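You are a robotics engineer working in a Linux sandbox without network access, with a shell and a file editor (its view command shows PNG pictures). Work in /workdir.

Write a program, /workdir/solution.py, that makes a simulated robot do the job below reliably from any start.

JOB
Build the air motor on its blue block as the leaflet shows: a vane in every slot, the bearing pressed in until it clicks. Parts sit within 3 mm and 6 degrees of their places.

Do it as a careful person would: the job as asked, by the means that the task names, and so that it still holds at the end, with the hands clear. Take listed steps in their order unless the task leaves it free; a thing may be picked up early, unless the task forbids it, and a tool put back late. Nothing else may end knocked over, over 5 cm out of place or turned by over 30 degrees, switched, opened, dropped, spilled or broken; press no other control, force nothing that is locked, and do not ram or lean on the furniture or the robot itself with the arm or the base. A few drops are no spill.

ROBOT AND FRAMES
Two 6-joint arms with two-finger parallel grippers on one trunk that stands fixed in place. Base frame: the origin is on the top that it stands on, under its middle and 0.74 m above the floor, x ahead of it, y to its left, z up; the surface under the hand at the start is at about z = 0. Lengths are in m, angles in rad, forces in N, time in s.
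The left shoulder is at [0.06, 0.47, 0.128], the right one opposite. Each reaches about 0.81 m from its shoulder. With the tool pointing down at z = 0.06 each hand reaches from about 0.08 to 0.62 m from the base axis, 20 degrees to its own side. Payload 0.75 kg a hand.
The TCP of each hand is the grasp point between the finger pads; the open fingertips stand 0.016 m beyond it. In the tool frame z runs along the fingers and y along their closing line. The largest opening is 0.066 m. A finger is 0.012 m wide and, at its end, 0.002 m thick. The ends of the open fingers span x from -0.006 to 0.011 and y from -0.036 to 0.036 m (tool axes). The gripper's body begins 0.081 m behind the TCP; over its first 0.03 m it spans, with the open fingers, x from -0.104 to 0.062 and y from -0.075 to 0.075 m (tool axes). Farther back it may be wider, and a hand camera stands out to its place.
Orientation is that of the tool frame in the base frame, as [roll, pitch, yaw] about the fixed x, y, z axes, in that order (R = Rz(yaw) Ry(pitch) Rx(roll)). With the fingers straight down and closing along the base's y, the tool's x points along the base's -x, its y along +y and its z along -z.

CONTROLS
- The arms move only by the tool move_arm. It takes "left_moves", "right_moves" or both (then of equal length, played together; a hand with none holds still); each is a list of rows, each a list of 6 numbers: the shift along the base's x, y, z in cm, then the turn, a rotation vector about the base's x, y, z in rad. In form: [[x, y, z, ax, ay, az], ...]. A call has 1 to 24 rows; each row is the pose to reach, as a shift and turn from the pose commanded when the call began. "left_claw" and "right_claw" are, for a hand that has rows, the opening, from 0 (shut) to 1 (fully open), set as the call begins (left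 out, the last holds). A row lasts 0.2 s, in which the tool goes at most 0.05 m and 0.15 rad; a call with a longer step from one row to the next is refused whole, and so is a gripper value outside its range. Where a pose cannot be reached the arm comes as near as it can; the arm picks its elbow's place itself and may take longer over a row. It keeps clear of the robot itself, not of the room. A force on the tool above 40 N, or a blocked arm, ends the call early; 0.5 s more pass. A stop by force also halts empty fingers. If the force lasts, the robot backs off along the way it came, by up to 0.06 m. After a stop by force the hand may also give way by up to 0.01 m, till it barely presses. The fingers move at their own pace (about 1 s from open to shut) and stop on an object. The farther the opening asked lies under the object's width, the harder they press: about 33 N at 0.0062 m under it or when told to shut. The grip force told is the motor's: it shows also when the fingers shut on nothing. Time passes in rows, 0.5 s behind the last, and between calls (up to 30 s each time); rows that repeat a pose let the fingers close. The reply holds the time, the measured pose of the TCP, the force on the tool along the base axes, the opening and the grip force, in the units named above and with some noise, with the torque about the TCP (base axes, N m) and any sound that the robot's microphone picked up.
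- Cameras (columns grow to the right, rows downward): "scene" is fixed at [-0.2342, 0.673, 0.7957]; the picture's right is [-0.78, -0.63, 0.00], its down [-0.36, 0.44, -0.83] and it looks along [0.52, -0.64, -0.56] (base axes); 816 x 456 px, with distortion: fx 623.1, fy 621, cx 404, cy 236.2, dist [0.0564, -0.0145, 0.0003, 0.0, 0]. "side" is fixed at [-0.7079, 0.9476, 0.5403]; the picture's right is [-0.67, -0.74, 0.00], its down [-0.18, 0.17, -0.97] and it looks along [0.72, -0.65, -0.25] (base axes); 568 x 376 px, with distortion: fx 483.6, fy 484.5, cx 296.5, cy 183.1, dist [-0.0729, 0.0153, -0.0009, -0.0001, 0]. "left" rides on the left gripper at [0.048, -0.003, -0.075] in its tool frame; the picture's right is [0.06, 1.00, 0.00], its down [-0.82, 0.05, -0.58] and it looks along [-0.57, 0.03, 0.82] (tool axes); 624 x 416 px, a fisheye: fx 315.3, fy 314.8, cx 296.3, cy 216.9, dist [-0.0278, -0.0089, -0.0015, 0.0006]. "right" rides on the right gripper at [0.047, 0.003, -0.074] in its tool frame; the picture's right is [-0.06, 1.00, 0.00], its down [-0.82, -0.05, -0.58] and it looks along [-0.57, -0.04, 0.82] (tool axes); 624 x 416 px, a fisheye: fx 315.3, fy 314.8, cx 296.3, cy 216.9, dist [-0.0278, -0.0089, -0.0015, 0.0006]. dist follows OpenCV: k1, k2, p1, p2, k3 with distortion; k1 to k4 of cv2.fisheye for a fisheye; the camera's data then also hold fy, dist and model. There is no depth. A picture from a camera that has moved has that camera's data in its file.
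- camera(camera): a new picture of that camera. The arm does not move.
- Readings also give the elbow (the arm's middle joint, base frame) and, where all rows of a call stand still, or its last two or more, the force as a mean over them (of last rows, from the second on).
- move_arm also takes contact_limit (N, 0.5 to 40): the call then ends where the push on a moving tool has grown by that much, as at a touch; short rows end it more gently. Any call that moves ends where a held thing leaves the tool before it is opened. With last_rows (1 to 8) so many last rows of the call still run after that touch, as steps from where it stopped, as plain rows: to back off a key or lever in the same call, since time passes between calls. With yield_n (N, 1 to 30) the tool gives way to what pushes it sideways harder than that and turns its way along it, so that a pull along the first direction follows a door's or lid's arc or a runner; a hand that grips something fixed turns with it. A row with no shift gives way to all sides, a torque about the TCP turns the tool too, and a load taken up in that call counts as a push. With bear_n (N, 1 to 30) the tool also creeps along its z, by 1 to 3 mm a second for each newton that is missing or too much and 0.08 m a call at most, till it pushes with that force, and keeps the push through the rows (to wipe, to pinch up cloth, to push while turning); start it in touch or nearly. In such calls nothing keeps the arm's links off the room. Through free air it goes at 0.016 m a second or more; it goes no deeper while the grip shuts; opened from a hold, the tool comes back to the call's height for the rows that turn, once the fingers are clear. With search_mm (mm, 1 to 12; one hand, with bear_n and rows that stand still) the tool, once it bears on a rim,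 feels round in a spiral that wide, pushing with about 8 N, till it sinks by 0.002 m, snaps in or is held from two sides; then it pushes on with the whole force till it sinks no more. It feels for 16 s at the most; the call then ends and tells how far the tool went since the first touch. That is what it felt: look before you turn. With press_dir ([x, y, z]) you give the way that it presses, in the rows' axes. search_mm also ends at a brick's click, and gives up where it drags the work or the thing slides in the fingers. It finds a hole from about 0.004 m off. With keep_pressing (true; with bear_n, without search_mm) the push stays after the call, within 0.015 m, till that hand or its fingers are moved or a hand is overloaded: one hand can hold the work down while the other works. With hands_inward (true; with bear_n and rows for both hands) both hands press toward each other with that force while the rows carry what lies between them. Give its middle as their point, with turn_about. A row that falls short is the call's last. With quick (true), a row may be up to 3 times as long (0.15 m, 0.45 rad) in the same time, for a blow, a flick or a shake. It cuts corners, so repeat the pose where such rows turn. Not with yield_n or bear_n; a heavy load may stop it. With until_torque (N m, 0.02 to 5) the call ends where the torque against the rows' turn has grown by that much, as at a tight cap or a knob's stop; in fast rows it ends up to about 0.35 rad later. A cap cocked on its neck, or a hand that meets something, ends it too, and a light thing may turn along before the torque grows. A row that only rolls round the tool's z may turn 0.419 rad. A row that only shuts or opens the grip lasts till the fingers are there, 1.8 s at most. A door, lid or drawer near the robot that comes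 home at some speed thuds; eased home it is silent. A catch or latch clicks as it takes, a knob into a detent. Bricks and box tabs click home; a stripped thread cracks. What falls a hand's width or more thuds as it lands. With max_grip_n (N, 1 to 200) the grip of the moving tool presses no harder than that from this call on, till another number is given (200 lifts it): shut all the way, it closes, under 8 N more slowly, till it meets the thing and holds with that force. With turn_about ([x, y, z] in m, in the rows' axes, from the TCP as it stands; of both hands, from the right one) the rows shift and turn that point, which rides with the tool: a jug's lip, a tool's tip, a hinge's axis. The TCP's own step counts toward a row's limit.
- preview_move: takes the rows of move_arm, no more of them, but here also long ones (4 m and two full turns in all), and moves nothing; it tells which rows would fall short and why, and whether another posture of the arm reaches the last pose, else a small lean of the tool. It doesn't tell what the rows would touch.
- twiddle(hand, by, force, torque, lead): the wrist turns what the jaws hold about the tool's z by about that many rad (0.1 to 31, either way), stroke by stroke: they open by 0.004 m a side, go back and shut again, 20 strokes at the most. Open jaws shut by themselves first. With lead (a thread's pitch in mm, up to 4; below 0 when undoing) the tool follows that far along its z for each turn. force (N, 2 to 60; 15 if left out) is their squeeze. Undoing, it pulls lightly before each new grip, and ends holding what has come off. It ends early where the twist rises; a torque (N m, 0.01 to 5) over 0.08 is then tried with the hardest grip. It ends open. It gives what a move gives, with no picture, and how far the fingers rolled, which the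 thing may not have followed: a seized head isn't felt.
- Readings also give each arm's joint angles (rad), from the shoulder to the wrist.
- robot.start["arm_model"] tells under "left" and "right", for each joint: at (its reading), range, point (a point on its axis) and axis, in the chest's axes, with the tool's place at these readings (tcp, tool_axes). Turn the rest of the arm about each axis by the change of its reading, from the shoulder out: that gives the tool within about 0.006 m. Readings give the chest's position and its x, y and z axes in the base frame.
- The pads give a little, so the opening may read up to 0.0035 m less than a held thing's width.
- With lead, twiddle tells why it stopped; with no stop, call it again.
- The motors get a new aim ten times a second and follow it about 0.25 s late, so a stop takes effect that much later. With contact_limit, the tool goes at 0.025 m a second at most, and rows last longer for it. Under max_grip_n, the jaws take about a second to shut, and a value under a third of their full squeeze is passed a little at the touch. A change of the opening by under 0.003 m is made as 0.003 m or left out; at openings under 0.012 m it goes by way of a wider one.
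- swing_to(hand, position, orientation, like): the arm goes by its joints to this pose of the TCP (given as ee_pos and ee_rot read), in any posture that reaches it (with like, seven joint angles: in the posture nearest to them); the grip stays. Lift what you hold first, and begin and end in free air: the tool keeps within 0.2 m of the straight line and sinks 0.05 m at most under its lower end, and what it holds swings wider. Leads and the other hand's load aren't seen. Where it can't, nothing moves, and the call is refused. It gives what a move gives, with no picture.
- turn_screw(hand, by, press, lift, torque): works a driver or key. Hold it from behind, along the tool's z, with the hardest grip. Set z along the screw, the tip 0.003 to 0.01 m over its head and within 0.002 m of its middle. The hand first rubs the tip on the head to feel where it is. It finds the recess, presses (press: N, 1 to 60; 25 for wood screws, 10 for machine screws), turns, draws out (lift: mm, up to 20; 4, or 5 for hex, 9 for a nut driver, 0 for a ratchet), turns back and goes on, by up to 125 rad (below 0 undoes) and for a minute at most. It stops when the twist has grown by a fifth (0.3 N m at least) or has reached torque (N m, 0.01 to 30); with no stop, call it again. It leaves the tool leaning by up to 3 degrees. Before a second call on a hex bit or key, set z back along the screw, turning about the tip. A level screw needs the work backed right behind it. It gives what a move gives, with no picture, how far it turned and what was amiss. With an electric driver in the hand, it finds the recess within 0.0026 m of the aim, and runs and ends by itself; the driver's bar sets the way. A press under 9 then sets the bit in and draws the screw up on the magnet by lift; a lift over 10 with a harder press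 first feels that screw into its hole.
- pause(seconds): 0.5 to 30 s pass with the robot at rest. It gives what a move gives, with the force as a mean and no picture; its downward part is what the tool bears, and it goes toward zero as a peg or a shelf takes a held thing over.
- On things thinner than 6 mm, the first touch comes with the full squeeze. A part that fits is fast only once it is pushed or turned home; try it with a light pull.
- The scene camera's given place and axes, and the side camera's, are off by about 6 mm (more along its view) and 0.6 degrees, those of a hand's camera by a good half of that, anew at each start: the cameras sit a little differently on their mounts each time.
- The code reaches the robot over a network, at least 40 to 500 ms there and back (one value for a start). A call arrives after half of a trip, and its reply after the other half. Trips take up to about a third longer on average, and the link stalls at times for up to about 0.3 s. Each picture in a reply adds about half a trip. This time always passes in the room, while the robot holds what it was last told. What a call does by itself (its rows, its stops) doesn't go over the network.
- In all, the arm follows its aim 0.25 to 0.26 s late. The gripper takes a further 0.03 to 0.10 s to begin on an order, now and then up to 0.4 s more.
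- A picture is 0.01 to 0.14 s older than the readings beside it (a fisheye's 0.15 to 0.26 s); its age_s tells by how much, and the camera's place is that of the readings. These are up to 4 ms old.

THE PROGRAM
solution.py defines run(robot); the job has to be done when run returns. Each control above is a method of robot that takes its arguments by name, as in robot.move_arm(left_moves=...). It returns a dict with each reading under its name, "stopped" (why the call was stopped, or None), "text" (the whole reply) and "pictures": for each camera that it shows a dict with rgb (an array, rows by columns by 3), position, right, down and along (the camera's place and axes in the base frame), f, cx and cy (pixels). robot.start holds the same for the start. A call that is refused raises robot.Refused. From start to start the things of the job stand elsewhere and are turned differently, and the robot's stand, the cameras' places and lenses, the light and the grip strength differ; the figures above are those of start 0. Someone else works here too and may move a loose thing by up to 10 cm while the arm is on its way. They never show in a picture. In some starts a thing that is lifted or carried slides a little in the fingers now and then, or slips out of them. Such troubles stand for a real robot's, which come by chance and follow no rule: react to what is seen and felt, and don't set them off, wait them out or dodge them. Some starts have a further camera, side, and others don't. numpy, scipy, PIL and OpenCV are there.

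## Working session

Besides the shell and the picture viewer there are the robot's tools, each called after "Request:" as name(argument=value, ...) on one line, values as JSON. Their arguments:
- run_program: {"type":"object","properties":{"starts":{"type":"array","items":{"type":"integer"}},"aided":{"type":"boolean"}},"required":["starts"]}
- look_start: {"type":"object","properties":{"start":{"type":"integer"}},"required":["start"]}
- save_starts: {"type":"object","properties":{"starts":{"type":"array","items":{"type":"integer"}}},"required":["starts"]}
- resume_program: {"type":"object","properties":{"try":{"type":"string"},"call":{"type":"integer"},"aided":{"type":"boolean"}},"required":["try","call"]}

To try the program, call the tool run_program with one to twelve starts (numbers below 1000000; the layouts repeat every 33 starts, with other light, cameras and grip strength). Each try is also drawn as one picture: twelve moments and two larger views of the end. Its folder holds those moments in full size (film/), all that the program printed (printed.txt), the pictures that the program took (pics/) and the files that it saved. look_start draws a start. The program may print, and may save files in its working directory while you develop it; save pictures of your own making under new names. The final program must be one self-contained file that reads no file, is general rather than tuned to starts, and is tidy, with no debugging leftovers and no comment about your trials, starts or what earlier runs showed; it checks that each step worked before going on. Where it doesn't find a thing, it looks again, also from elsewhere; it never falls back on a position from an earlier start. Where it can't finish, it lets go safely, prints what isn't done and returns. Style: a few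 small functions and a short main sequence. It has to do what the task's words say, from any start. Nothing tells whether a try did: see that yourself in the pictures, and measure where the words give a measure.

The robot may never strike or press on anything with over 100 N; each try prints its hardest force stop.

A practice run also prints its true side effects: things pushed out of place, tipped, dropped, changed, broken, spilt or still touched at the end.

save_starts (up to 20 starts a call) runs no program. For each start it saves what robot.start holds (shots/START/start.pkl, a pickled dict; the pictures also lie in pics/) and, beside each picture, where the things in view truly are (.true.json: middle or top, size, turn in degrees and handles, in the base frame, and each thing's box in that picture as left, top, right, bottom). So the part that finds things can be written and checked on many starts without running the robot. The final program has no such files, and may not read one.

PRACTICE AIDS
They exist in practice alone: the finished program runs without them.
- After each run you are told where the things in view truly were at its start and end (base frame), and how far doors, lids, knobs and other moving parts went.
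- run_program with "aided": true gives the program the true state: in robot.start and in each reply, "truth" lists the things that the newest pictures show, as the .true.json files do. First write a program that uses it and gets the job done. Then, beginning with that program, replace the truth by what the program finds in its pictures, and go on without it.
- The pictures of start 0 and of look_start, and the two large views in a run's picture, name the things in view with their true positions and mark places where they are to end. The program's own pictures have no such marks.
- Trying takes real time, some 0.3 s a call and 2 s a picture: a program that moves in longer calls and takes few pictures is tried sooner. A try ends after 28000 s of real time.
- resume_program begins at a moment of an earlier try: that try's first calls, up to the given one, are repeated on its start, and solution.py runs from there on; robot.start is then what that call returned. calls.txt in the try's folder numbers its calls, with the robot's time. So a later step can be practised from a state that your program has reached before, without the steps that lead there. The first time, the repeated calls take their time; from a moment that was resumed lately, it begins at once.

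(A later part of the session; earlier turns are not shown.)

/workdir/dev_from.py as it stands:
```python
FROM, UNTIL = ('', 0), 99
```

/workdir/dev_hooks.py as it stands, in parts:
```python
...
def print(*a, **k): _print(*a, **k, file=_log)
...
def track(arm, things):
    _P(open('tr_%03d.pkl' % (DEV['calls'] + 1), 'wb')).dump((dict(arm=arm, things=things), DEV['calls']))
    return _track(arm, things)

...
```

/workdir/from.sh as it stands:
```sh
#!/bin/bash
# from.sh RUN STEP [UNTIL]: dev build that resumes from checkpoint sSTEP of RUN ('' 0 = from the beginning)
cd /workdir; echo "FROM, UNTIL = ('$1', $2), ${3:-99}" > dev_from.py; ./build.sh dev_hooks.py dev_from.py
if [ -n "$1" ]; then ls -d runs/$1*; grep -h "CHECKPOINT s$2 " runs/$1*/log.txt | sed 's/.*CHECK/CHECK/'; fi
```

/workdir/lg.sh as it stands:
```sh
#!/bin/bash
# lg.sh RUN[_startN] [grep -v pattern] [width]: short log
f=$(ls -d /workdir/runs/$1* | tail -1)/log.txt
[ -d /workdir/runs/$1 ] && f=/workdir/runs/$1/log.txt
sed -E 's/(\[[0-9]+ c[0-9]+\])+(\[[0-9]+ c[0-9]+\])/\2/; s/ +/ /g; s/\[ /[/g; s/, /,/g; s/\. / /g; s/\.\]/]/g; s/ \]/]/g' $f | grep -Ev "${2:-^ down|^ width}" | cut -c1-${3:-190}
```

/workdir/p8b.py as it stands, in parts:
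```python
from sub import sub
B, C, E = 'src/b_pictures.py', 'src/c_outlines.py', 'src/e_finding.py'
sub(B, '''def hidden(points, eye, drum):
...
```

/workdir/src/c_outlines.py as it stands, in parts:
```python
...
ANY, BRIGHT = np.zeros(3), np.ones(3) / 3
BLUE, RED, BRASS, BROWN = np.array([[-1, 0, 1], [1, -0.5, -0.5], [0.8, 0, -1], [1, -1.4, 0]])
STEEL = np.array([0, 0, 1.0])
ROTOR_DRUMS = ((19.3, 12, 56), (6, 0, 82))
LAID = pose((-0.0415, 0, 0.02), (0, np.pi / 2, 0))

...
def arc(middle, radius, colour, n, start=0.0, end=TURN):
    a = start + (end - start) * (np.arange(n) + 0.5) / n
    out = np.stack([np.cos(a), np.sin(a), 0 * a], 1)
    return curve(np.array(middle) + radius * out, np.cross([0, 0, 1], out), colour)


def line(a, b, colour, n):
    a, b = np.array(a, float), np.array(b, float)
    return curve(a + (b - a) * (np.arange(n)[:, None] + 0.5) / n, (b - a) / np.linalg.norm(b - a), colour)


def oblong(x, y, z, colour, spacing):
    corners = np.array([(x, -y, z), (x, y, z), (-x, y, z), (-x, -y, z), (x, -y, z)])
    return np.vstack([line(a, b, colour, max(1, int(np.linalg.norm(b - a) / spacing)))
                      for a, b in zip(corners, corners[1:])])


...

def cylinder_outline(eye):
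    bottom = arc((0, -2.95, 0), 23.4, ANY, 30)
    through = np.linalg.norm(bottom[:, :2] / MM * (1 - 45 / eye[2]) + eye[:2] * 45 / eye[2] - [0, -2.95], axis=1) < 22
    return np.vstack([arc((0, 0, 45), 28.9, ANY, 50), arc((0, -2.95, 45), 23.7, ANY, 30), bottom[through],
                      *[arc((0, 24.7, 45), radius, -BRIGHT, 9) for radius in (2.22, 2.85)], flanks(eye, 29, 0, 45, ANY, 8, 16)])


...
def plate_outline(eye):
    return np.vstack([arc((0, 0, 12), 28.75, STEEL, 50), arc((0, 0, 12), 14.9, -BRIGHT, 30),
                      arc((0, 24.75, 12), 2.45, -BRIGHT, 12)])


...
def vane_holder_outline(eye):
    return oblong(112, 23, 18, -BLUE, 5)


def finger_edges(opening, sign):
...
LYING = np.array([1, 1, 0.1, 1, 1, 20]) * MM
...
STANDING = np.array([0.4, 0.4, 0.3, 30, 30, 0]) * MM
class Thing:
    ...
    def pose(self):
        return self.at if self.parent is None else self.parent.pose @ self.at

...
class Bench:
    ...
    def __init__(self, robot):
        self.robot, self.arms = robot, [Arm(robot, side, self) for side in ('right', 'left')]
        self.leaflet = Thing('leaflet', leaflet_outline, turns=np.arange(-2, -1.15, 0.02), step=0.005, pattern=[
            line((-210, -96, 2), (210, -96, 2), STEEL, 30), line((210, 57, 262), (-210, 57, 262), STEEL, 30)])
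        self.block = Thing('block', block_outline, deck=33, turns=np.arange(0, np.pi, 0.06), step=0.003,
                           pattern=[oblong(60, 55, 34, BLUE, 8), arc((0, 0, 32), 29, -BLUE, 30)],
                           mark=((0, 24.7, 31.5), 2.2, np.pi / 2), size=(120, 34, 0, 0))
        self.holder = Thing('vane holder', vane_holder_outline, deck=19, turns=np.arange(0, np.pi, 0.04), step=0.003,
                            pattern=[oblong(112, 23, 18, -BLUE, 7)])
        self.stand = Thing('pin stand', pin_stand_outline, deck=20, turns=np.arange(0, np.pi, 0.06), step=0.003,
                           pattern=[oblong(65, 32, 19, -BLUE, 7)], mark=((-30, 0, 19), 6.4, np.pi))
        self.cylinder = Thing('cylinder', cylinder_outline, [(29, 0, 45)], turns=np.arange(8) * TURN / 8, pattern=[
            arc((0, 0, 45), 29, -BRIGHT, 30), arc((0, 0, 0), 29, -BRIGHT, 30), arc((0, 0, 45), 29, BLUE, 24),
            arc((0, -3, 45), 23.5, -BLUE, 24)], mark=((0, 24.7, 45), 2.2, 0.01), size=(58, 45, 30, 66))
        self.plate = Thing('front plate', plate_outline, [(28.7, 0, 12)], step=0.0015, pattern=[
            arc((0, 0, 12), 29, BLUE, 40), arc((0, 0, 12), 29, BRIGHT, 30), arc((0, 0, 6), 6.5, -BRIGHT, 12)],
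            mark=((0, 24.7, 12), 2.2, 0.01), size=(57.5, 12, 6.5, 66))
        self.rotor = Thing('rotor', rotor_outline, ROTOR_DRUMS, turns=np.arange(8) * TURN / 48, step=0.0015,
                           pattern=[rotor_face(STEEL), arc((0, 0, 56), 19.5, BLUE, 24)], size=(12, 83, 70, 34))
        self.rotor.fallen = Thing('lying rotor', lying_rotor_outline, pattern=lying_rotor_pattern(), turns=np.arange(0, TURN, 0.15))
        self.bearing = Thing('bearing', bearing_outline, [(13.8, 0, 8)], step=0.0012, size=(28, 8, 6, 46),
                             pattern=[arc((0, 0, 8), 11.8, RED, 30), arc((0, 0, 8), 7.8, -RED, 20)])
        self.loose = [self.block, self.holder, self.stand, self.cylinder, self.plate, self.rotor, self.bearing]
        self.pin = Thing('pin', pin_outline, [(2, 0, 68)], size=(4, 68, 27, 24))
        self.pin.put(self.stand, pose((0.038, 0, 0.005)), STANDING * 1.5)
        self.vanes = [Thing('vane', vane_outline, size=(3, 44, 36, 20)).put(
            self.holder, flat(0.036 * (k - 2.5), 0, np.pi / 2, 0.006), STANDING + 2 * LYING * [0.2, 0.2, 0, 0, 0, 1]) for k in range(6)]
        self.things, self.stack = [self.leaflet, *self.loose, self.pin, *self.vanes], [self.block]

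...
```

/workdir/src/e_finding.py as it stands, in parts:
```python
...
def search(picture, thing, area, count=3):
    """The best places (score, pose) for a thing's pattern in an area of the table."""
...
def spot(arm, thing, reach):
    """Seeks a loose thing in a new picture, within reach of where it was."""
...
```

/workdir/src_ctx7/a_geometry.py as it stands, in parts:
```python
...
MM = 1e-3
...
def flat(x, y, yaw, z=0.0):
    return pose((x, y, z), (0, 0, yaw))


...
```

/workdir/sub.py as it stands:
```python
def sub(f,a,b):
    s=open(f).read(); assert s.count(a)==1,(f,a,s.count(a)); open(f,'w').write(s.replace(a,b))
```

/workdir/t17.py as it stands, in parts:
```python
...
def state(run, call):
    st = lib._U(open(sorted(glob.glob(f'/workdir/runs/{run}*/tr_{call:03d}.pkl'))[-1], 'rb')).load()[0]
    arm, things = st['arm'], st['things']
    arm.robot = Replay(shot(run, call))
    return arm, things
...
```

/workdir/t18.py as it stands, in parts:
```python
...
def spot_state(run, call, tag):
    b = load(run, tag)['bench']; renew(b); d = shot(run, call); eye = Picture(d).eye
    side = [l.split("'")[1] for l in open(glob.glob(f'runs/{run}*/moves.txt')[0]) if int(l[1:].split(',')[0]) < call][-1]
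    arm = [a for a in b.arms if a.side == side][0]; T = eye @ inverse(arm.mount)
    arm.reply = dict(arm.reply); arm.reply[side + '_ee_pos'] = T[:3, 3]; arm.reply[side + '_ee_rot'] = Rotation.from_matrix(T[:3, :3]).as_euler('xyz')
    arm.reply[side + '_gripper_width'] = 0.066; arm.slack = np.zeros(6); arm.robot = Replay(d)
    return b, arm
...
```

View /workdir/v/a.png

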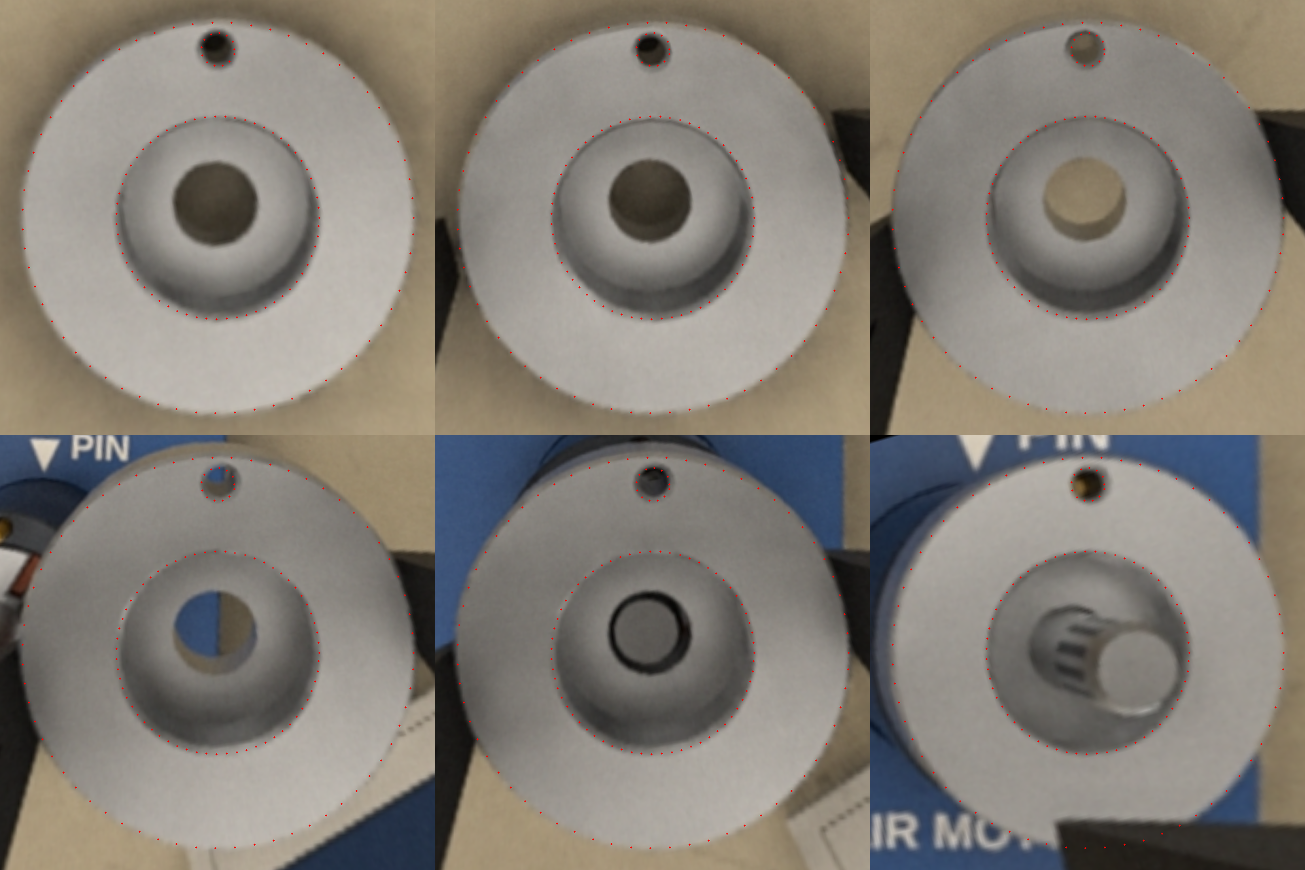

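```bash
cd /workdir && cat > p8c.py <<'EOF'
from sub import sub
B, C, E = 'src/b_pictures.py', 'src/c_outlines.py', 'src/e_finding.py'
sub(C, '''def cylinder_outline(eye):''', '''def pin_hole(z):
    """Both rims of the chamfer; either may show more clearly."""
    return np.vstack([arc((0, 24.7, z), radius, -BRIGHT, 9) for radius in (2.22, 2.85)])


def cylinder_outline(eye):''')
sub(C, '''*[arc((0, 24.7, 45), radius, -BRIGHT, 9) for radius in (2.22, 2.85)], flanks''', '''pin_hole(45), flanks''')
sub(C, '''    return np.vstack([arc((0, 0, 12), 28.75, STEEL, 50), arc((0, 0, 12), 14.9, -BRIGHT, 30),
                      arc((0, 24.75, 12), 2.45, -BRIGHT, 12)])''', '''    return np.vstack([arc((0, 0, 12), 28.75, STEEL, 50), arc((0, 0, 12), 14.9, -BRIGHT, 30), arc((0, 0, 6.1), 6.47, ANY, 14), pin_hole(12)])''')
EOF
PYTHONPATH=. python p8c.py; python t18.py 046 | grep plate; sed -n '/STEP set_rotor/,/STEP square/p' runs/046_start7/log.txt | sed 's/  */ /g' | cut -c1-200 | head -14; python ov.py 046_start7 2 0.55 c50,0,1200,800 146 147 159 200
```

```text
046 568 spot front plate True 112 112 yaw 0.0 -0.71 best 2.55 next -0.01
046 572 stand front plate (112, 96) (112, 97) +0.00 best 3.61 next 0.00
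046 574 stand front plate (112, 92) (112, 92) +0.00 best 3.40 next 0.01
046 577 stand front plate (112, 86) (112, 87) +0.00 best 3.44 next 0.00
046 580 held front plate (102, 72) (102, 71) +0.00 best 1.33 next -0.01
046 580 held front plate (102, 72) (102, 71) +0.00 best 1.33 next -0.01
046 583 held front plate (103, 74) (102, 72) +0.02 best 1.34 next -0.03
046 585 held front plate (102, 74) (102, 77) -0.02 best 1.28 next -0.03
STEP set_rotor
 guesses rotor [0.6, 0.69, 0.68]
[142 c332] spot rotor True 126 90 [ 0.01 -1.76] true-off [ 2. -1.] -1
plan rotor right 1.12 lean 0.0 [ 1.24 0.3 1.67 -0. 1.19 0.41] [ 0.73 0.33 1.55 -0. 1.28 0.54]
[143 c335] settle rotor [ 0.2 -0.9 8.8 6.1 -5.8] [(129, 91)]
[144 c337] settle rotor [ 0.6 -0. -0.7 4. -1.1] [(128, 100)]
[145 c340] round [ 0.29 -0.24 -0.58 1.33 -5.25] [(120, 81)]
 width 0.0116 33.1
[146 c343] guesses rotor [0.86, 0.81, 0.81, 0.63, 0.81, 0.81, 0.28, 0.56]
 held 84 69 [-0.16 0.04 -0.54 12.07 17.02] true [-2. 0. -2.] tilt 1
[147 c345] peek rotor 85 74 [ 0.07 -0.01 -0.23 0.85 1.74] true [-1. -1. -5.] tilt 1 
[148 c347] settle rotor [-0. -0.2 7.3 3.6 -3. ] [(57, 57), (13, 13), (77, 61), (85, 72)]
[149 c349] settle rotor [-0.2 0.6 0.4 3.2 3.3] [(59, 59), (13, 13), (77, 62), (85, 68)]
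[150 c351] lower rotor 49.0 [-0.7 0. 0.3 2.6 2.9] -0.3 [(59, 59), (13, 13), (76, 61), (85, 67)] true [-1. -1. -5.] tilt 0
```

View /workdir/v/a.png

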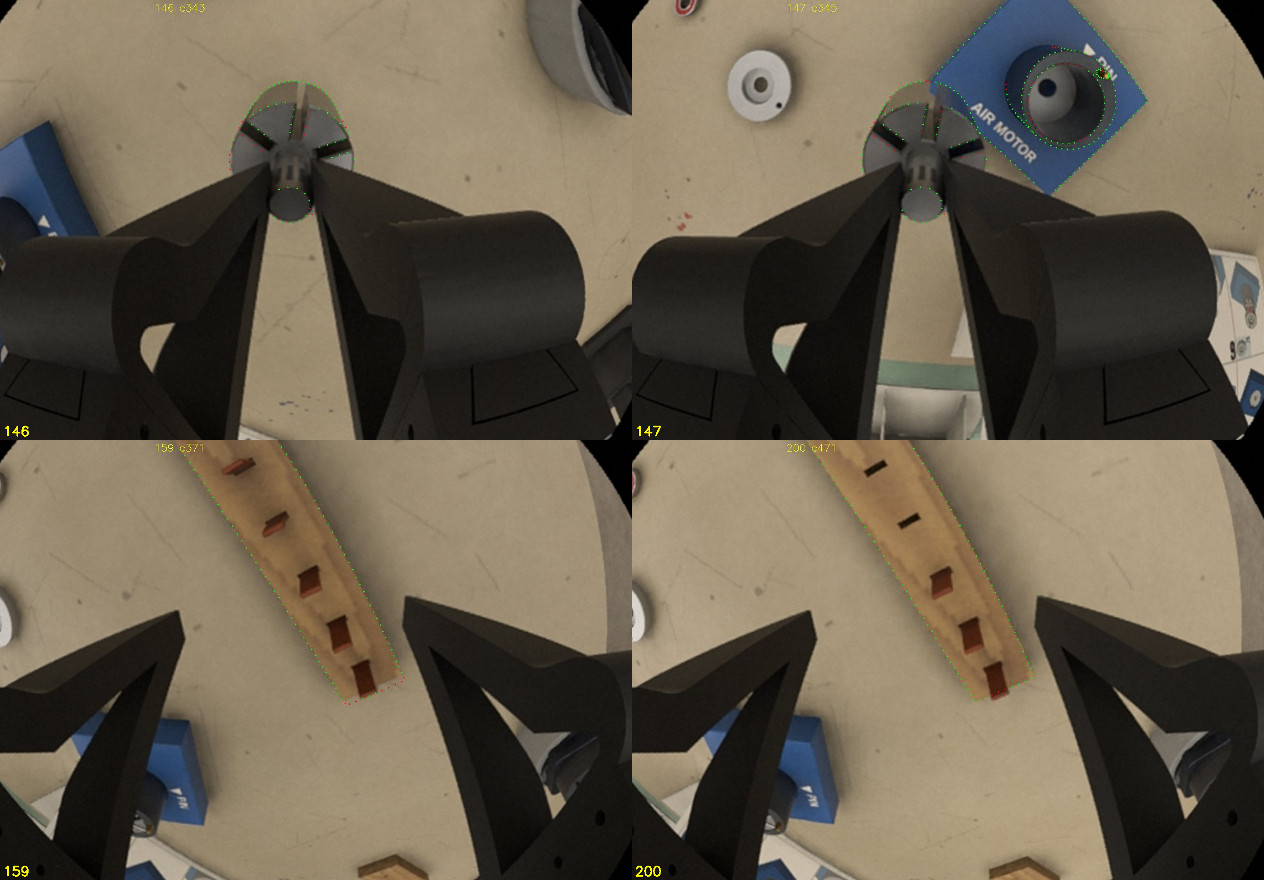

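```bash
cd /workdir && cat > p8d.py <<'EOF'
from sub import sub
B, C, E = 'src/b_pictures.py', 'src/c_outlines.py', 'src/e_finding.py'
sub(C, '''    return oblong(112, 23, 18, -BLUE, 5)

''', '''    near = [(x, np.copysign(1, eye[0] - x)) for x in HOLDER_SLOTS]
    slots = [line((x + 2.45 * side, -6 * side, 18), (x + 2.45 * side, 6 * side, 18), -BRIGHT, 4) for x, side in near]
    return np.vstack([oblong(112, 23, 18, -BLUE, 5), *slots])

''')
sub(C, "LAID = pose(", "HOLDER_SLOTS = 36 * (np.arange(6) - 2.5)\nLAID = pose(")
sub(C, "flat(0.036 * (k - 2.5), 0, np.pi / 2, 0.006), STANDING + 2 * LYING * [0.2, 0.2, 0, 0, 0, 1]) for k in range(6)]", "flat(x * MM, 0, np.pi / 2, 0.006), STANDING + 2 * LYING * [0.2, 0.2, 0, 0, 0, 1]) for x in HOLDER_SLOTS]")
EOF
PYTHONPATH=. python p8d.py; cat > t20.py <<'EOF'
from t18 import *
for run in sys.argv[1:]:
    tag = None
    for l in open(glob.glob(f'runs/{run}*/log.txt')[0]):
        if m := re.search(r'CHECKPOINT (s\d+)', l): tag = m[1]
        if (m := re.search(r'c(\d+)\] spot (vane holder) True (.*)', l)) and int(tag[1:]) > 2:
            b, arm = spot_state(run, int(m[1]), tag); t = b.holder
            before = t.at; ok = spot(arm, t, 0.04)
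            print(run, m[1], 'spot', t.name, ok, t.seen, t.fitting, (t.at - before)[:2, 3] * 1e3, 'was', m[3])
EOF
python t20.py 046 041
```

```text
046 371 spot vane holder True 101 98 [-1.18  0.01] was 83 75 [-0.37  4.41] true-off [3. 6.] 180
046 404 spot vane holder True 101 98 [-1.81  0.18] was 83 75 [-1.13  4.44] true-off [2. 6.] 180
046 443 spot vane holder True 102 93 [-0.81  0.6 ] was 84 76 [-0.42  4.5 ] true-off [2. 5.] 180
046 471 spot vane holder True 102 95 [ 0.15 -0.44] was 82 79 [ 0.66 -0.94] true-off [2. 1.] 180
046 498 spot vane holder True 102 95 [-0.26  1.26] was 82 79 [0.67 1.17] true-off [3. 2.] 180
046 530 spot vane holder True 103 94 [0.15 0.79] was 85 77 [0.48 4.68] true-off [2. 6.] 180
```

```bash
cd /workdir && ./from.sh '' 0
```

```text
(no output)
```

Request:
run_program(starts=[15,4], aided=true)

```text
start 15: the program ran to its end; ended at 384 s after 174 calls; force stops 0; side effects: motor pin is still touched; picture: runs/047_start15/film.png
truly, at the start (base frame, m): motor bench block middle [0.416, 0.014, 0.017], turned 150.0 degrees; motor cylinder middle [0.117, 0.295, 0.023], turned -78.0 degrees; dowel pin middle [0.301, 0.183, 0.039], turned -82.0 degrees; motor rotor middle [0.238, -0.041, 0.042], turned 60.0 degrees; rotor vane middle [0.265, -0.179, 0.028], turned -4.0 degrees; rotor vane middle [0.263, -0.215, 0.028], turned -4.0 degrees; rotor vane middle [0.261, -0.251, 0.028], turned -4.0 degrees; rotor vane middle [0.258, -0.287, 0.028], turned -4.0 degrees; rotor vane middle [0.256, -0.323, 0.028], turned -4.0 degrees; rotor vane middle [0.254, -0.359, 0.028], turned -4.0 degrees; front end plate middle [0.104, -0.166, 0.006], turned 52.0 degrees; ball bearing middle [0.365, -0.201, 0.004],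 turned -34.0 degrees; rotor holder middle [0.296, 0.22, 0.01], turned -82.0 degrees; vane holder middle [0.259, -0.269, 0.009], turned -94.0 degrees; fuse stand middle [0.275, 0.84, 0.007], turned 0.0 degrees
truly, at the end (base frame, m): motor bench block middle [0.416, 0.014, 0.017], turned 150.0 degrees; motor cylinder middle [0.117, 0.295, 0.023], turned -78.0 degrees; dowel pin middle [0.465, -0.123, 0.158], turned -2.0 degrees; motor rotor middle [0.238, -0.041, 0.042], turned 60.0 degrees; rotor vane middle [0.265, -0.179, 0.028], turned -4.0 degrees; rotor vane middle [0.263, -0.215, 0.028], turned -4.0 degrees; rotor vane middle [0.261, -0.251, 0.028], turned -4.0 degrees; rotor vane middle [0.258, -0.287, 0.028], turned -4.0 degrees; rotor vane middle [0.256, -0.323, 0.028], turned -4.0 degrees; rotor vane middle [0.254, -0.359, 0.028], turned -4.0 degrees; front end plate middle [0.104, -0.166, 0.006], turned 52.0 degrees; ball bearing middle [0.365, -0.201, 0.004], turned -34.0 degrees; air motor leaflet middle [0.614, -0.03, 0.133], turned -90.0 degrees; vane holder middle [0.259, -0.269, 0.009], turned -94.0 degrees; rotor holder middle [0.297, 0.218, 0.01], turned -81.0 degrees; fuse stand middle [0.275, 0.84, 0.007], turned 0.0 degrees

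start 4: the program ran to its end; ended at 731 s after 376 calls; force stops 2, the hardest at 47 N; side effects: none; picture: runs/047_start4/film.png
truly, at the start (base frame, m): motor bench block middle [0.16, -0.153, 0.017], turned 112.0 degrees; motor cylinder middle [0.16, 0.152, 0.023], turned 179.0 degrees; dowel pin middle [0.07, 0.217, 0.039], turned -57.0 degrees; motor rotor middle [0.085, 0.098, 0.042], turned -174.0 degrees; rotor vane middle [0.044, -0.094, 0.028], turned -1.0 degrees; rotor vane middle [0.043, -0.13, 0.028], turned -1.0 degrees; rotor vane middle [0.043, -0.166, 0.028], turned -1.0 degrees; rotor vane middle [0.042, -0.202, 0.028], turned -1.0 degrees; rotor vane middle [0.041, -0.238, 0.028], turned -1.0 degrees; rotor vane middle [0.041, -0.274, 0.028], turned -1.0 degrees; front end plate middle [-0.115, -0.004, 0.006], turned -42.0 degrees; ball bearing middle [0.21, 0.01, 0.004], turned -135.0 degrees; rod handle leaflet middle [0.706, 0.32, 0.113], turned 90.0 degrees
truly, at the end (base frame, m): motor bench block middle [0.159, -0.153, 0.017], turned 112.0 degrees; motor cylinder middle [0.159, -0.153, 0.053], turned 111.0 degrees; motor rotor middle [0.028, 0.065, 0.02], turned 91.0 degrees; rotor vane middle [0.044, -0.094, 0.028], turned -1.0 degrees; rotor vane middle [0.043, -0.13, 0.028], turned -1.0 degrees; rotor vane middle [0.043, -0.166, 0.028], turned -1.0 degrees; rotor vane middle [0.042, -0.202, 0.028], turned -1.0 degrees; rotor vane middle [0.041, -0.238, 0.028], turned -1.0 degrees; rotor vane middle [0.041, -0.274, 0.028], turned -1.0 degrees; front end plate middle [-0.115, -0.004, 0.006], turned -42.0 degrees; ball bearing middle [0.111, -0.01, 0.004], turned -108.0 degrees; rotor holder middle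 [-0.102, 0.276, 0.01], turned -116.0 degrees; vane holder middle [0.042, -0.184, 0.009], turned -91.0 degrees; air motor leaflet middle [0.426, 0.34, 0.133], turned -51.0 degrees
```

```bash
cd /workdir && ./lg.sh 047_start15 '^CHECK| width| seek' 230 | cut -c1-230; echo; ./lg.sh 047_start4 '^CHECK|calibrate| width| guesses| push| eased| lower cyl| settle' 230 | cut -c1-330
```

```text
STEP overview
overview leaflet None
overview block true-off [-10 -1] 1
overview leaflet None
overview block true-off [-10 -1] 1
STEP get_bearings
[1 c7]calibrate [(168,167),(76,75)] [2 0 -1 -10 30 -9 0 0 0 2 -4 -3 -1 6]
[2 c9]calibrate [(168,162),(76,76)] [1 0 0 -7 32 -26 0 0 0 2 -4 -3 -1 6]
[3 c11]calibrate [(159,159),(76,76)] [-1 -1 -1 -7 33 -27 0 0 0 2 -4 -4 -1 6]
[4 c13]calibrate [(158,158),(76,76)] [-2 -1 -1 -7 34 -28 0 0 0 2 -5 -4 -1 6]
[5 c15]calibrate [(168,163),(76,75)] [-1 -1 -1 -7 34 -31 0 0 0 2 -5 -4 -1 6]
[6 c17]calibrate [(159,157),(76,75)] [1 -1 -1 -7 34 -29 0 0 0 2 -5 -4 -1 6]
[7 c22]calibrate [(168,168),(76,76)] [2 -1 -5 -23 21 -24 0 -1 0 -1 -4 -2 4 7]
[8 c24]calibrate [(164,158),(76,75)] [3 -1 -6 -27 22 -8 0 -1 0 -1 -4 -3 5 7]
[9 c26]calibrate [(161,157),(76,76)] [2 -1 -6 -28 26 -3 0 -2 -1 -1 -4 -3 6 6]
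[10 c28]calibrate [(164,160),(76,70)] [3 -1 -6 -31 25 2 0 -2 -1 -1 -4 -3 7 6]
[11 c30]calibrate [(168,163),(76,76)] [3 -2 -5 -32 25 3 0 -1 -1 -1 -4 -3 7 6]
[12 c32]calibrate [(160,156),(76,76)] [4 -1 -5 -33 25 7 0 -1 -1 -1 -4 -3 7 6]
 guesses block [0.6,0.95]
[13 c34] spot block True 158 154 [-1.54 -1.22] true-off [-7 -6] 1
leaflet true-off [-6 -5] -1
STEP find_parts
seek vane holder [(74,7),(67,6),(60,34),(59,11),(58,27)]
 guesses vane holder [0.6,0.92]
[14 c70] spot vane holder True 102 97 [-1.62 1.88] true-off [-8 -1] 180
seek pin stand [(73,6),(73,12),(55,12),(40,33),(40,34)]
 guesses pin stand [0.6,0.96]
[15 c73] spot pin stand True 87 87 [1.03 -2.36] true-off [-5 -4] 1
seek cylinder [(74,6),(29,305),(27,290),(26,280),(26,366)]
 guesses cylinder [0.6,0.81,0.82]
[16 c75] spot cylinder True 146 123 [-0.83 1.32] true-off [-6 -2] 0
seek front plate [(80,6),(79,5),(71,8),(69,6),(28,250)]
 guesses front plate [0.6,0.97]
[17 c80] spot front plate True 112 112 [-0.39 2.14] true-off [-6 0] -0
seek rotor [(78,7),(75,9),(71,10),(64,7),(62,8)]
 guesses rotor [0.6,0.77,0.77]
[18 c82] spot rotor True 130 103 [-0.46 1.02] true-off [-7 -0] -61
seek bearing [(89,8),(88,7),(86,9),(77,7),(68,5)]
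 guesses bearing [0.6,0.95]
[19 c84] spot bearing True 78 78 [0.53 1.21] true-off [-7 -0] 34
STEP set_pin
 guesses pin stand [0.6,0.93]
[20 c87] spot pin stand True 88 86 [-0.55 -0.2] true-off [-6 -5] 1
plan pin left 2.01 lean 0.45 [-0.69 0.1 2.18 -0.57 0.67 1.41] [-1.07 0.68 1.15 0.42 1.01 -0.99]
[21 c90] settle pin [-1.7 1.6 11.4 24.6 -2.4] [(34,34),(45,40)]
[22 c92] settle pin [0.9 0.9 -0.3 7.1 3.5] [(36,36),(45,41)]
[23 c95] round [-0.47 0.15 -0.96 6.58 3.19] [(35,28),(45,35)]
[24 c98] guesses pin [0.52,0.52,0.49,0.44,0.58,0.55,0.36,0.43]
[25 c98] held 48 30 [-5.3 1.29 4.44 156.38 -4.16] true [6 6 -4] tilt 0
[26 c101] guesses pin [0.35,0.4,0.5,0.37,0.46,0.58,0.53,0.42]
[27 c101] peek pin 46 29 [5.16 -1.4 -4.17 141.9 4.5] true [6 5 -1] tilt 9 
[28 c103] settle pin [2.5 1.2 7.1 1.6 -1] [(131,103),(46,32)]
[29 c105] guesses pin [0.86,0.75,0.49,0.49,0.79,0.54,0.61,0.51]
 settle pin [-2 -0.2 0.2 2.8 0.5] [(121,98),(46,28)]
[30 c107] settle pin [0.7 0.6 0.1 5.6 -2.6] [(125,97),(46,31)]
[31 c109] lower pin 12.4 [0.8 0 1.6 7.4 -0.8] -0.5 [(117,95),(37,22)] true [6 5 -1] tilt 1
[32 c111] push 0 [0.47 0.35 13.41] [-2.35 -1.31 -0.11] [-1.6,7.0,1.5] [2 -2 -0 -5 -1 4] ['pin [1 25 61] -149/2']
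[33 c113] push 2.5 [-0.45 0.53 13.32] [1.16 -1.61 2.55] [-3.3,10.4,3.8] [3 -4 2 -5 -4 4] ['pin [2 25 61] -149/4']
[34 c115] push 5.0 [-1.14 0.29 13.08] [5.27 1.13 -6.3] [3.6,-2.8,10.4] [2 -5 3 -3 -2 1] ['pin [2 26 61] -149/5']
[35 c117] push 7.5 [-2.2 0.26 9.82] [3.25 11.5 1.26] [-1.4,5.4,12.1] [1 -6 3 -3 2 6] ['pin [3 26 58] -148/8']
[36 c119] push 7.5 [-2.11 0.24 9.74] [-2.67 11.87 9.79] [-5.2,9.5,15.1] [1 -5 2 -10 5 9] ['pin [3 26 58] -148/8']
[37 c121] push 10.0 [-1.1 -0.15 7.73] [-2.5 6.4 3.5] [1.6,-1.6,18.8] [1 -6 -0 -17 12 7] ['pin [2 27 56] -148/5']
[38 c123] push 10.0 [-0.97 -0.19 7.37] [-3.27 4.35 1.71] [1.2,-1.8,20.7] [1 -6 -0 -21 12 5] ['pin [1 26 56] -148/5']
[39 c125] eased [-0.84 -0.32 7.29] [1.86 1.47 -2.62] [-9.2,17.5,3.0] ['pin [1 26 56] -148/5']
[40 c127] eased [-0.76 -0.32 7.26] [0.65 2.92 0.58] [-2.8,3.2,5.4] ['pin [1 26 56] -148/5']
[42 c133] placed pin [-0.25 -0.15 9.25 83 -0.1] [(84,81),(43,30)] ['pin [1 26 56] -148/5',[]]
TROUBLE set_pin the pin does not sit in its place
 truth [('block',[416,14,17],0),('cylinder',[117,295,23],0),('pin',[402,-8,56],5),('rotor',[238,-41,42],0),('vane',[265,-179,28],0),('vane',[263,-215,28],0),('vane',[261,-251,28],0),('vane',[258,-287,28],0),('vane',[256,-323,28],0
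plan pin right 0.39 lean 0.3 [0.95 0.57 1.31 -0.04 0.89 -0.08] [0.95 0.57 1.31 -0.04 0.89 -0.08]
[43 c145] settle pin [1 -4 6.9 15 8.8] [(144,105),(55,50)]
[44 c147] settle pin [-1.5 -0.2 -3.4 7 9.8] [(141,129),(55,38)]
[45 c149] settle pin [-1.2 -0 2.8 2.8 6.3] [(142,132),(55,38)]
[46 c152] round [-0.74 -0.29 0.02 1.67 1.94] [(109,73),(55,42)]
[47 c155] push 0 [0.25 0.19 17.86] [2.07 -1.43 6.68] [-11.5,-11.8,-2.8] [-0 1 3 0 -4 -2] ['pin [-1 25 56] -148/1']
[48 c157] push 2.5 [0.38 -0.05 17.95] [4.86 1.9 -6.78] [-11.9,-12.2,1.2] [-1 -0 0 2 -1 -6] ['pin [-1 25 56] -148/1']
[49 c159] push 5.0 [0.34 -0.09 17.98] [2.21 0.54 -0.79] [-9.7,-8.9,2.5] [-2 -2 -0 4 -1 -5] ['pin [-1 25 56] -148/1']
[50 c161] push 7.5 [0.33 -0.09 17.96] [2.27 0.04 0.16] [2.4,3.4,10.5] [-2 -2 -1 5 -0 -4] ['pin [-1 25 56] -148/1']
[51 c163] push 10.0 [-0.27 -1.09 17.59] [-4.81 1.44 1.67] [-5.6,-6.1,9.6] [-3 -3 -1 6 0 -5] ['pin [-1 26 56] -148/3']
[52 c165] eased [-0.24 -1.15 17.64] [-2.14 5.71 4.65] [-12.0,-14.1,-4.8] ['pin [-1 26 56] -148/3']
[53 c167] eased [0.24 -0.6 17.67] [-0.96 2.95 -8.06] [-10.6,-12.1,-0.5] ['pin [-1 26 56] -148/2']
TROUBLE set_pin the pin does not enter its hole
 truth [('block',[416,14,17],0),('cylinder',[117,295,23],0),('pin',[404,-9,56],2),('rotor',[238,-41,42],0),('vane',[265,-179,28],0),('vane',[263,-215,28],0),('vane',[261,-251,28],0),('vane',[258,-287,28],0),('vane',[256,-323,28],0
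 guesses block [0.6,0.95]
[54 c171] spot block True 157 153 [-0.93 4.16] true-off [-7 0] -0
TROUBLE set_pin a place is out of reach
 truth [('block',[416,14,17],0),('cylinder',[117,295,23],0),('pin',[472,-117,157],0),('rotor',[238,-41,42],0),('vane',[265,-179,28],0),('vane',[263,-215,28],0),('vane',[261,-251,28],0),('vane',[258,-287,28],0),('vane',[256,-323,28
 guesses block [0.6,0.93]
[55 c174] spot block True 163 155 [-0.2 -0.74] true-off [-7 -1] -0
TROUBLE set_pin a place is out of reach
Traceback (most recent call last):
 File "solution.py",line 1468,in attempt
 return step(bench)
 File "solution.py",line 1341,in set_pin
 arm,grip = install(bench,pin,block,[PIN_HOME @ spin(yaw) for yaw in ALL_ROUND[::2]],(20,12.4),(0.5,0.5,2.8,20,100))
 ~~~~~~~^^^^^^^^^^^^^^^^^^^^^^^^^^^^^^^^^^^^^^^^^^^^^^^^^^^^^^^^^^^^^^^^^^^^^^^^^^^^^^^^^^^^^^^^^^^^^^^^^^^^^^^^^^^
 File "solution.py",line 1256,in install
 insert(arm,part,parent,home,stops,tolerance)
 ~~~~~~^^^^^^^^^^^^^^^^^^^^^^^^^^^^^^^^^^^^^^^^^^^
 File "solution.py",line 1209,in insert
 peek(arm,part,place(max(stops[0] + 0.02,stack_top + 0.02 - (parent.pose @ home)[2,3])))
 ~~~~^^^^^^^^^^^^^^^^^^^^^^^^^^^^^^^^^^^^^^^^^^^^^^^^^^^^^^^^^^^^^^^^^^^^^^^^^^^^^^^^^^^^^^^
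 File "solution.py",line 1172,in peek
 arm.travel(view)
 ~~~~~~~~~~^^^^^^
 File "solution.py",line 714,in travel
 raise Trouble('a place is out of reach')
<run_path>.Trouble: a place is out of reach

During handling of the above exception,another exception occurred:

Traceback (most recent call last):
 File "solution.py",line 1627,in run
 try: _run(robot)
 ~~~~^^^^^^^
 File "solution.py",line 1483,in run
 attempt(bench,step)
 ~~~~~~~^^^^^^^^^^^^^
 File "solution.py",line 1620,in attempt
 return _attempt(bench,step)
 File "solution.py",line 1470,in attempt
 print('TROUBLE',step.__name__,trouble); film(bench) #D
 ~~~~^^^^^^^
 File "solution.py",line 1605,in film
 cv2.imwrite('trouble%d.jpg' % DEV['calls'],np.asarray(bench.robot.camera(camera='scene')['pictures']['scene']['rgb'])[...,::-1])
 ~~~~~~~~~~~~~~~~~~^^^^^^^^^^^^^^^^
 File "solution.py",line 1517,in call
 if DEV['calls'] > 900 or DEV.get('troubles',0) > 3: raise RuntimeError('enough')
 ^^^^^^^^^^^^^^^^^^^^^^^^^^^^
RuntimeError: enough

END 175 305 cam 83 move 211 cpu 13 [[]]

STEP overview
overview leaflet None
overview block true-off [-18 -8] 1
overview leaflet None
overview block true-off [-18 -8] 1
STEP get_bearings
[12 c33] spot block True 159 159 [1.7 -0.62] true-off [-9 5] 1
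leaflet true-off [-9 7] 1
STEP find_parts
seek vane holder [(61,11),(59,5),(56,44),(54,689),(52,649)]
[13 c70] spot vane holder True 99 91 [-0.56 -4.09] true-off [-9 3] -180
seek pin stand [(79,8),(46,540),(45,949),(45,565),(42,436)]
[14 c75] spot pin stand True 85 82 [-2.21 0.34] true-off [-10 2] 1
seek cylinder [(74,12),(62,10),(59,10),(41,12),(31,13)]
[15 c77] spot cylinder True 146 127 [0.67 1.95] true-off [-11 4] 1
seek front plate [(75,9),(74,9),(74,11),(29,848),(28,227)]
[16 c81] spot front plate True 112 107 [-3.79 -2.53] true-off [-12 -0] 0
seek rotor [(82,11),(74,10),(67,10),(66,11),(64,13)]
[17 c86] spot rotor True 124 117 [1.85 2.27] true-off [-9 4] -179
seek bearing [(88,11),(85,9),(84,11),(84,12),(82,9)]
[18 c89] spot bearing True 78 78 [0.44 1.18] true-off [-10 3] 135
STEP set_pin
[19 c92] spot pin stand True 86 84 [0.75 -0.39] true-off [-9 2] 1
plan pin left 2.89 lean 0.6 [-1.11 0.01 2.38 -0.69 1.03 2.29] [-1.51 0.68 1.21 0.24 0.64 -0.57]
[22 c101] round [-0.8 0.05 -1.23 5.69 -2.09] [(60,53),(45,45)]
[23 c104] held 49 48 [-0.03 -0.22 0.18 3.8 -0.07] true [10 -2 -1] tilt 0
 peek pin 49 42 [-0.15 0.03 -0.02 3.34 1.56] true [9 -4 -1] tilt 1 
[30 c120] lower pin 12.4 [-0.3 -0.5 2.2 7.4 -4.7] 0.9 [(116,87),(40,39)] true [8 -3 -2] tilt 0
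[44 c150] placed pin [0.04 -0.27 3.86 48.91 -0.07] [(62,61),(34,25)] ['pin [1 26 54] -58/3',[]]
STEP set_cylinder
[45 c152] spot cylinder True 147 127 [0.32 0.33] true-off [-11 4] 1
plan cylinder right 1.72 lean 0.45 [1.45 0.79 1.04 -0.14 0.86 0.12] [1.57 0.01 2.18 -0.62 0.95 1.69]
[48 c163] round [-0.16 0.97 -0.85 5.67 -1.33] [(125,79)]
 held 111 70 [-0.06 -0.38 0.05 17.96 -9.62] true [12 -5 -0] tilt 2
 peek cylinder 111 75 [0.1 0.18 0.15 14.32 8.46] true [7 -4 -1] tilt 1 (49,47,array([2.8 ,25.46,92.5]))
 peek cylinder 111 85 [-0.03 -0.01 -0 2.87 -4.85] true [8 -4 -1] tilt 1 (51,41,array([2.45,26.38,93.59]))
[68 c202] placed cylinder [-0.06 -0.11 -0.47 0.05 -4.36] [(48,44),(19,10),(108,66)] ['cyl [0 0 53] 0/0','pin [0 25 54] -57/0',[]]
STEP press_pin
[69 c204] spot block True 161 122 [-0.15 1.06] true-off [-9 6] 1
plan pin right -0.07 lean 0.0 [1.35 -0.03 2.02 -0.06 1.15 0.63] [1.35 -0.03 2.02 -0.06 1.15 0.63]
[73 c214] round [1.21 0.23 -0.32 1.75 1.44] [(80,68),(5,5),(62,43)]
 pressed pin -0.00010121242779870254 ['cyl [0 1 53] 0/0','pin [1 26 48] -58/0',[]]
STEP set_rotor
[88 c248] spot rotor True 125 120 [-0.01 -0.01] true-off [-9 4] -179
plan rotor right 2.01 lean 0.45 [1.43 0.59 1.26 0.32 0.98 -1.01] [1.43 -0.21 2.31 -0.41 0.66 0.68]
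STOPPED stopped in row 12 (right hand): the force on the tool passed its limit at 42 N (the readings are from after the stop); the commanded pose is now the measured one
MOVED ball bearing [0.21,0.01,0.004] -135.0 -> [0.112,-0.009,0.004] -107.0 0
MOVED rotor holder [0.049,0.249,0.01] -56.0 -> [-0.102,0.276,0.01] -116.0 0
TROUBLE set_rotor the arm met something on its way
 truth [('block',[159,-153,17],0),('cylinder',[159,-153,53],0),('pin',[136,-162,48],0),('rotor',[29,65,20],90),('vane',[44,-94,28],0),('vane',[43,-130,28],0),('vane',[43,-166,28],0),('vane',[42,-202,28],0),('vane',[41,-238,28],0),
 spot rotor False 125 120 [0 0] true-off [48 37] -84
 spot rotor False 125 120 [0 0] true-off [48 37] -84
 spot rotor False 125 120 [0 0] true-off [48 37] -84
seek rotor [(35,18),(32,264),(30,165),(30,212),(29,67)]
 spot rotor False 0 0 [0 0] true-off [0 18] -91
 spot rotor False 0 0 [0 0] true-off [-102 244] -84
 spot rotor False 0 0 [0 0] true-off [145 -78] -54
STOPPED stopped in row 11 (left hand): the force on the tool passed its limit at 47 N (the readings are from after the stop); the commanded pose is now the measured one
TROUBLE set_rotor the arm met something on its way
 truth [('block',[159,-153,17],0),('cylinder',[159,-153,53],0),('rotor',[28,65,20],90),('vane',[44,-94,28],0),('vane',[43,-130,28],0),('vane',[43,-166,28],0),('vane',[42,-202,28],0),('vane',[41,-238,28],0),('vane',[41,-274,28],0),
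 spot rotor False 0 0 [0 0] true-off [145 -78] -54
 spot rotor False 0 0 [0 0] true-off [145 -78] -54
 spot rotor False 0 0 [0 0] true-off [145 -78] -54
seek rotor [(36,19),(33,20),(28,65),(27,29),(27,457)]
 spot rotor False 0 0 [0 0] true-off [-6 18] -91
 spot rotor False 0 0 [0 0] true-off [-44 -47] -91
 spot rotor False 0 0 [0 0] true-off [9 -27] -68
 spot rotor False 0 0 [0 0] true-off [411 198] -61
seek lying rotor [(50,8),(49,281),(48,832),(47,347),(47,340)]
[89 c368] spot lying rotor True 68 51 [1.74 3.63] true-off [-6 5] 91
TROUBLE set_rotor the rotor is out of reach
 truth [('block',[159,-153,17],0),('cylinder',[159,-153,53],0),('rotor',[28,65,20],90),('vane',[44,-94,28],0),('vane',[43,-130,28],0),('vane',[43,-166,28],0),('vane',[42,-202,28],0),('vane',[41,-238,28],0),('vane',[41,-274,28],0),
[90 c376] spot lying rotor True 68 55 [-0.85 -0.8] true-off [-7 4] 91
TROUBLE set_rotor the rotor is out of reach
Traceback (most recent call last):
 File "solution.py",line 1468,in attempt
 return step(bench)
 File "solution.py",line 1380,in set_rotor
 arm,_ = install(bench,rotor,bench.block,homes,(60,49,40,28,16,9,2,-3),(1,1,6,20,20))
 ~~~~~~~^^^^^^^^^^^^^^^^^^^^^^^^^^^^^^^^^^^^^^^^^^^^^^^^^^^^^^^^^^^^^^^^^^^^^^^^^^^^^^^^^^^^^
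 File "solution.py",line 1252,in install
 arm,grip = plan(bench,part,seats,yaws)
 ~~~~^^^^^^^^^^^^^^^^^^^^^^^^^^
 File "solution.py",line 1022,in plan
 raise Trouble(f'the {part.name} is out of reach')
<run_path>.Trouble: the rotor is out of reach

During handling of the above exception,another exception occurred:

Traceback (most recent call last):
 File "solution.py",line 1627,in run
 try: _run(robot)
 ~~~~^^^^^^^
 File "solution.py",line 1483,in run
 attempt(bench,step)
 ~~~~~~~^^^^^^^^^^^^^
 File "solution.py",line 1620,in attempt
 return _attempt(bench,step)
 File "solution.py",line 1470,in attempt
 print('TROUBLE',step.__name__,trouble); film(bench) #D
 ~~~~^^^^^^^
 File "solution.py",line 1605,in film
 cv2.imwrite('trouble%d.jpg' % DEV['calls'],np.asarray(bench.robot.camera(camera='scene')['pictures']['scene']['rgb'])[...,::-1])
 ~~~~~~~~~~~~~~~~~~^^^^^^^^^^^^^^^^
 File "solution.py",line 1517,in call
 if DEV['calls'] > 900 or DEV.get('troubles',0) > 3: raise RuntimeError('enough')
 ^^^^^^^^^^^^^^^^^^^^^^^^^^^^
RuntimeError: enough

END 377 647 cam 134 move 490 cpu 26 ['cyl [0 0 53] 0/0',[]]
```

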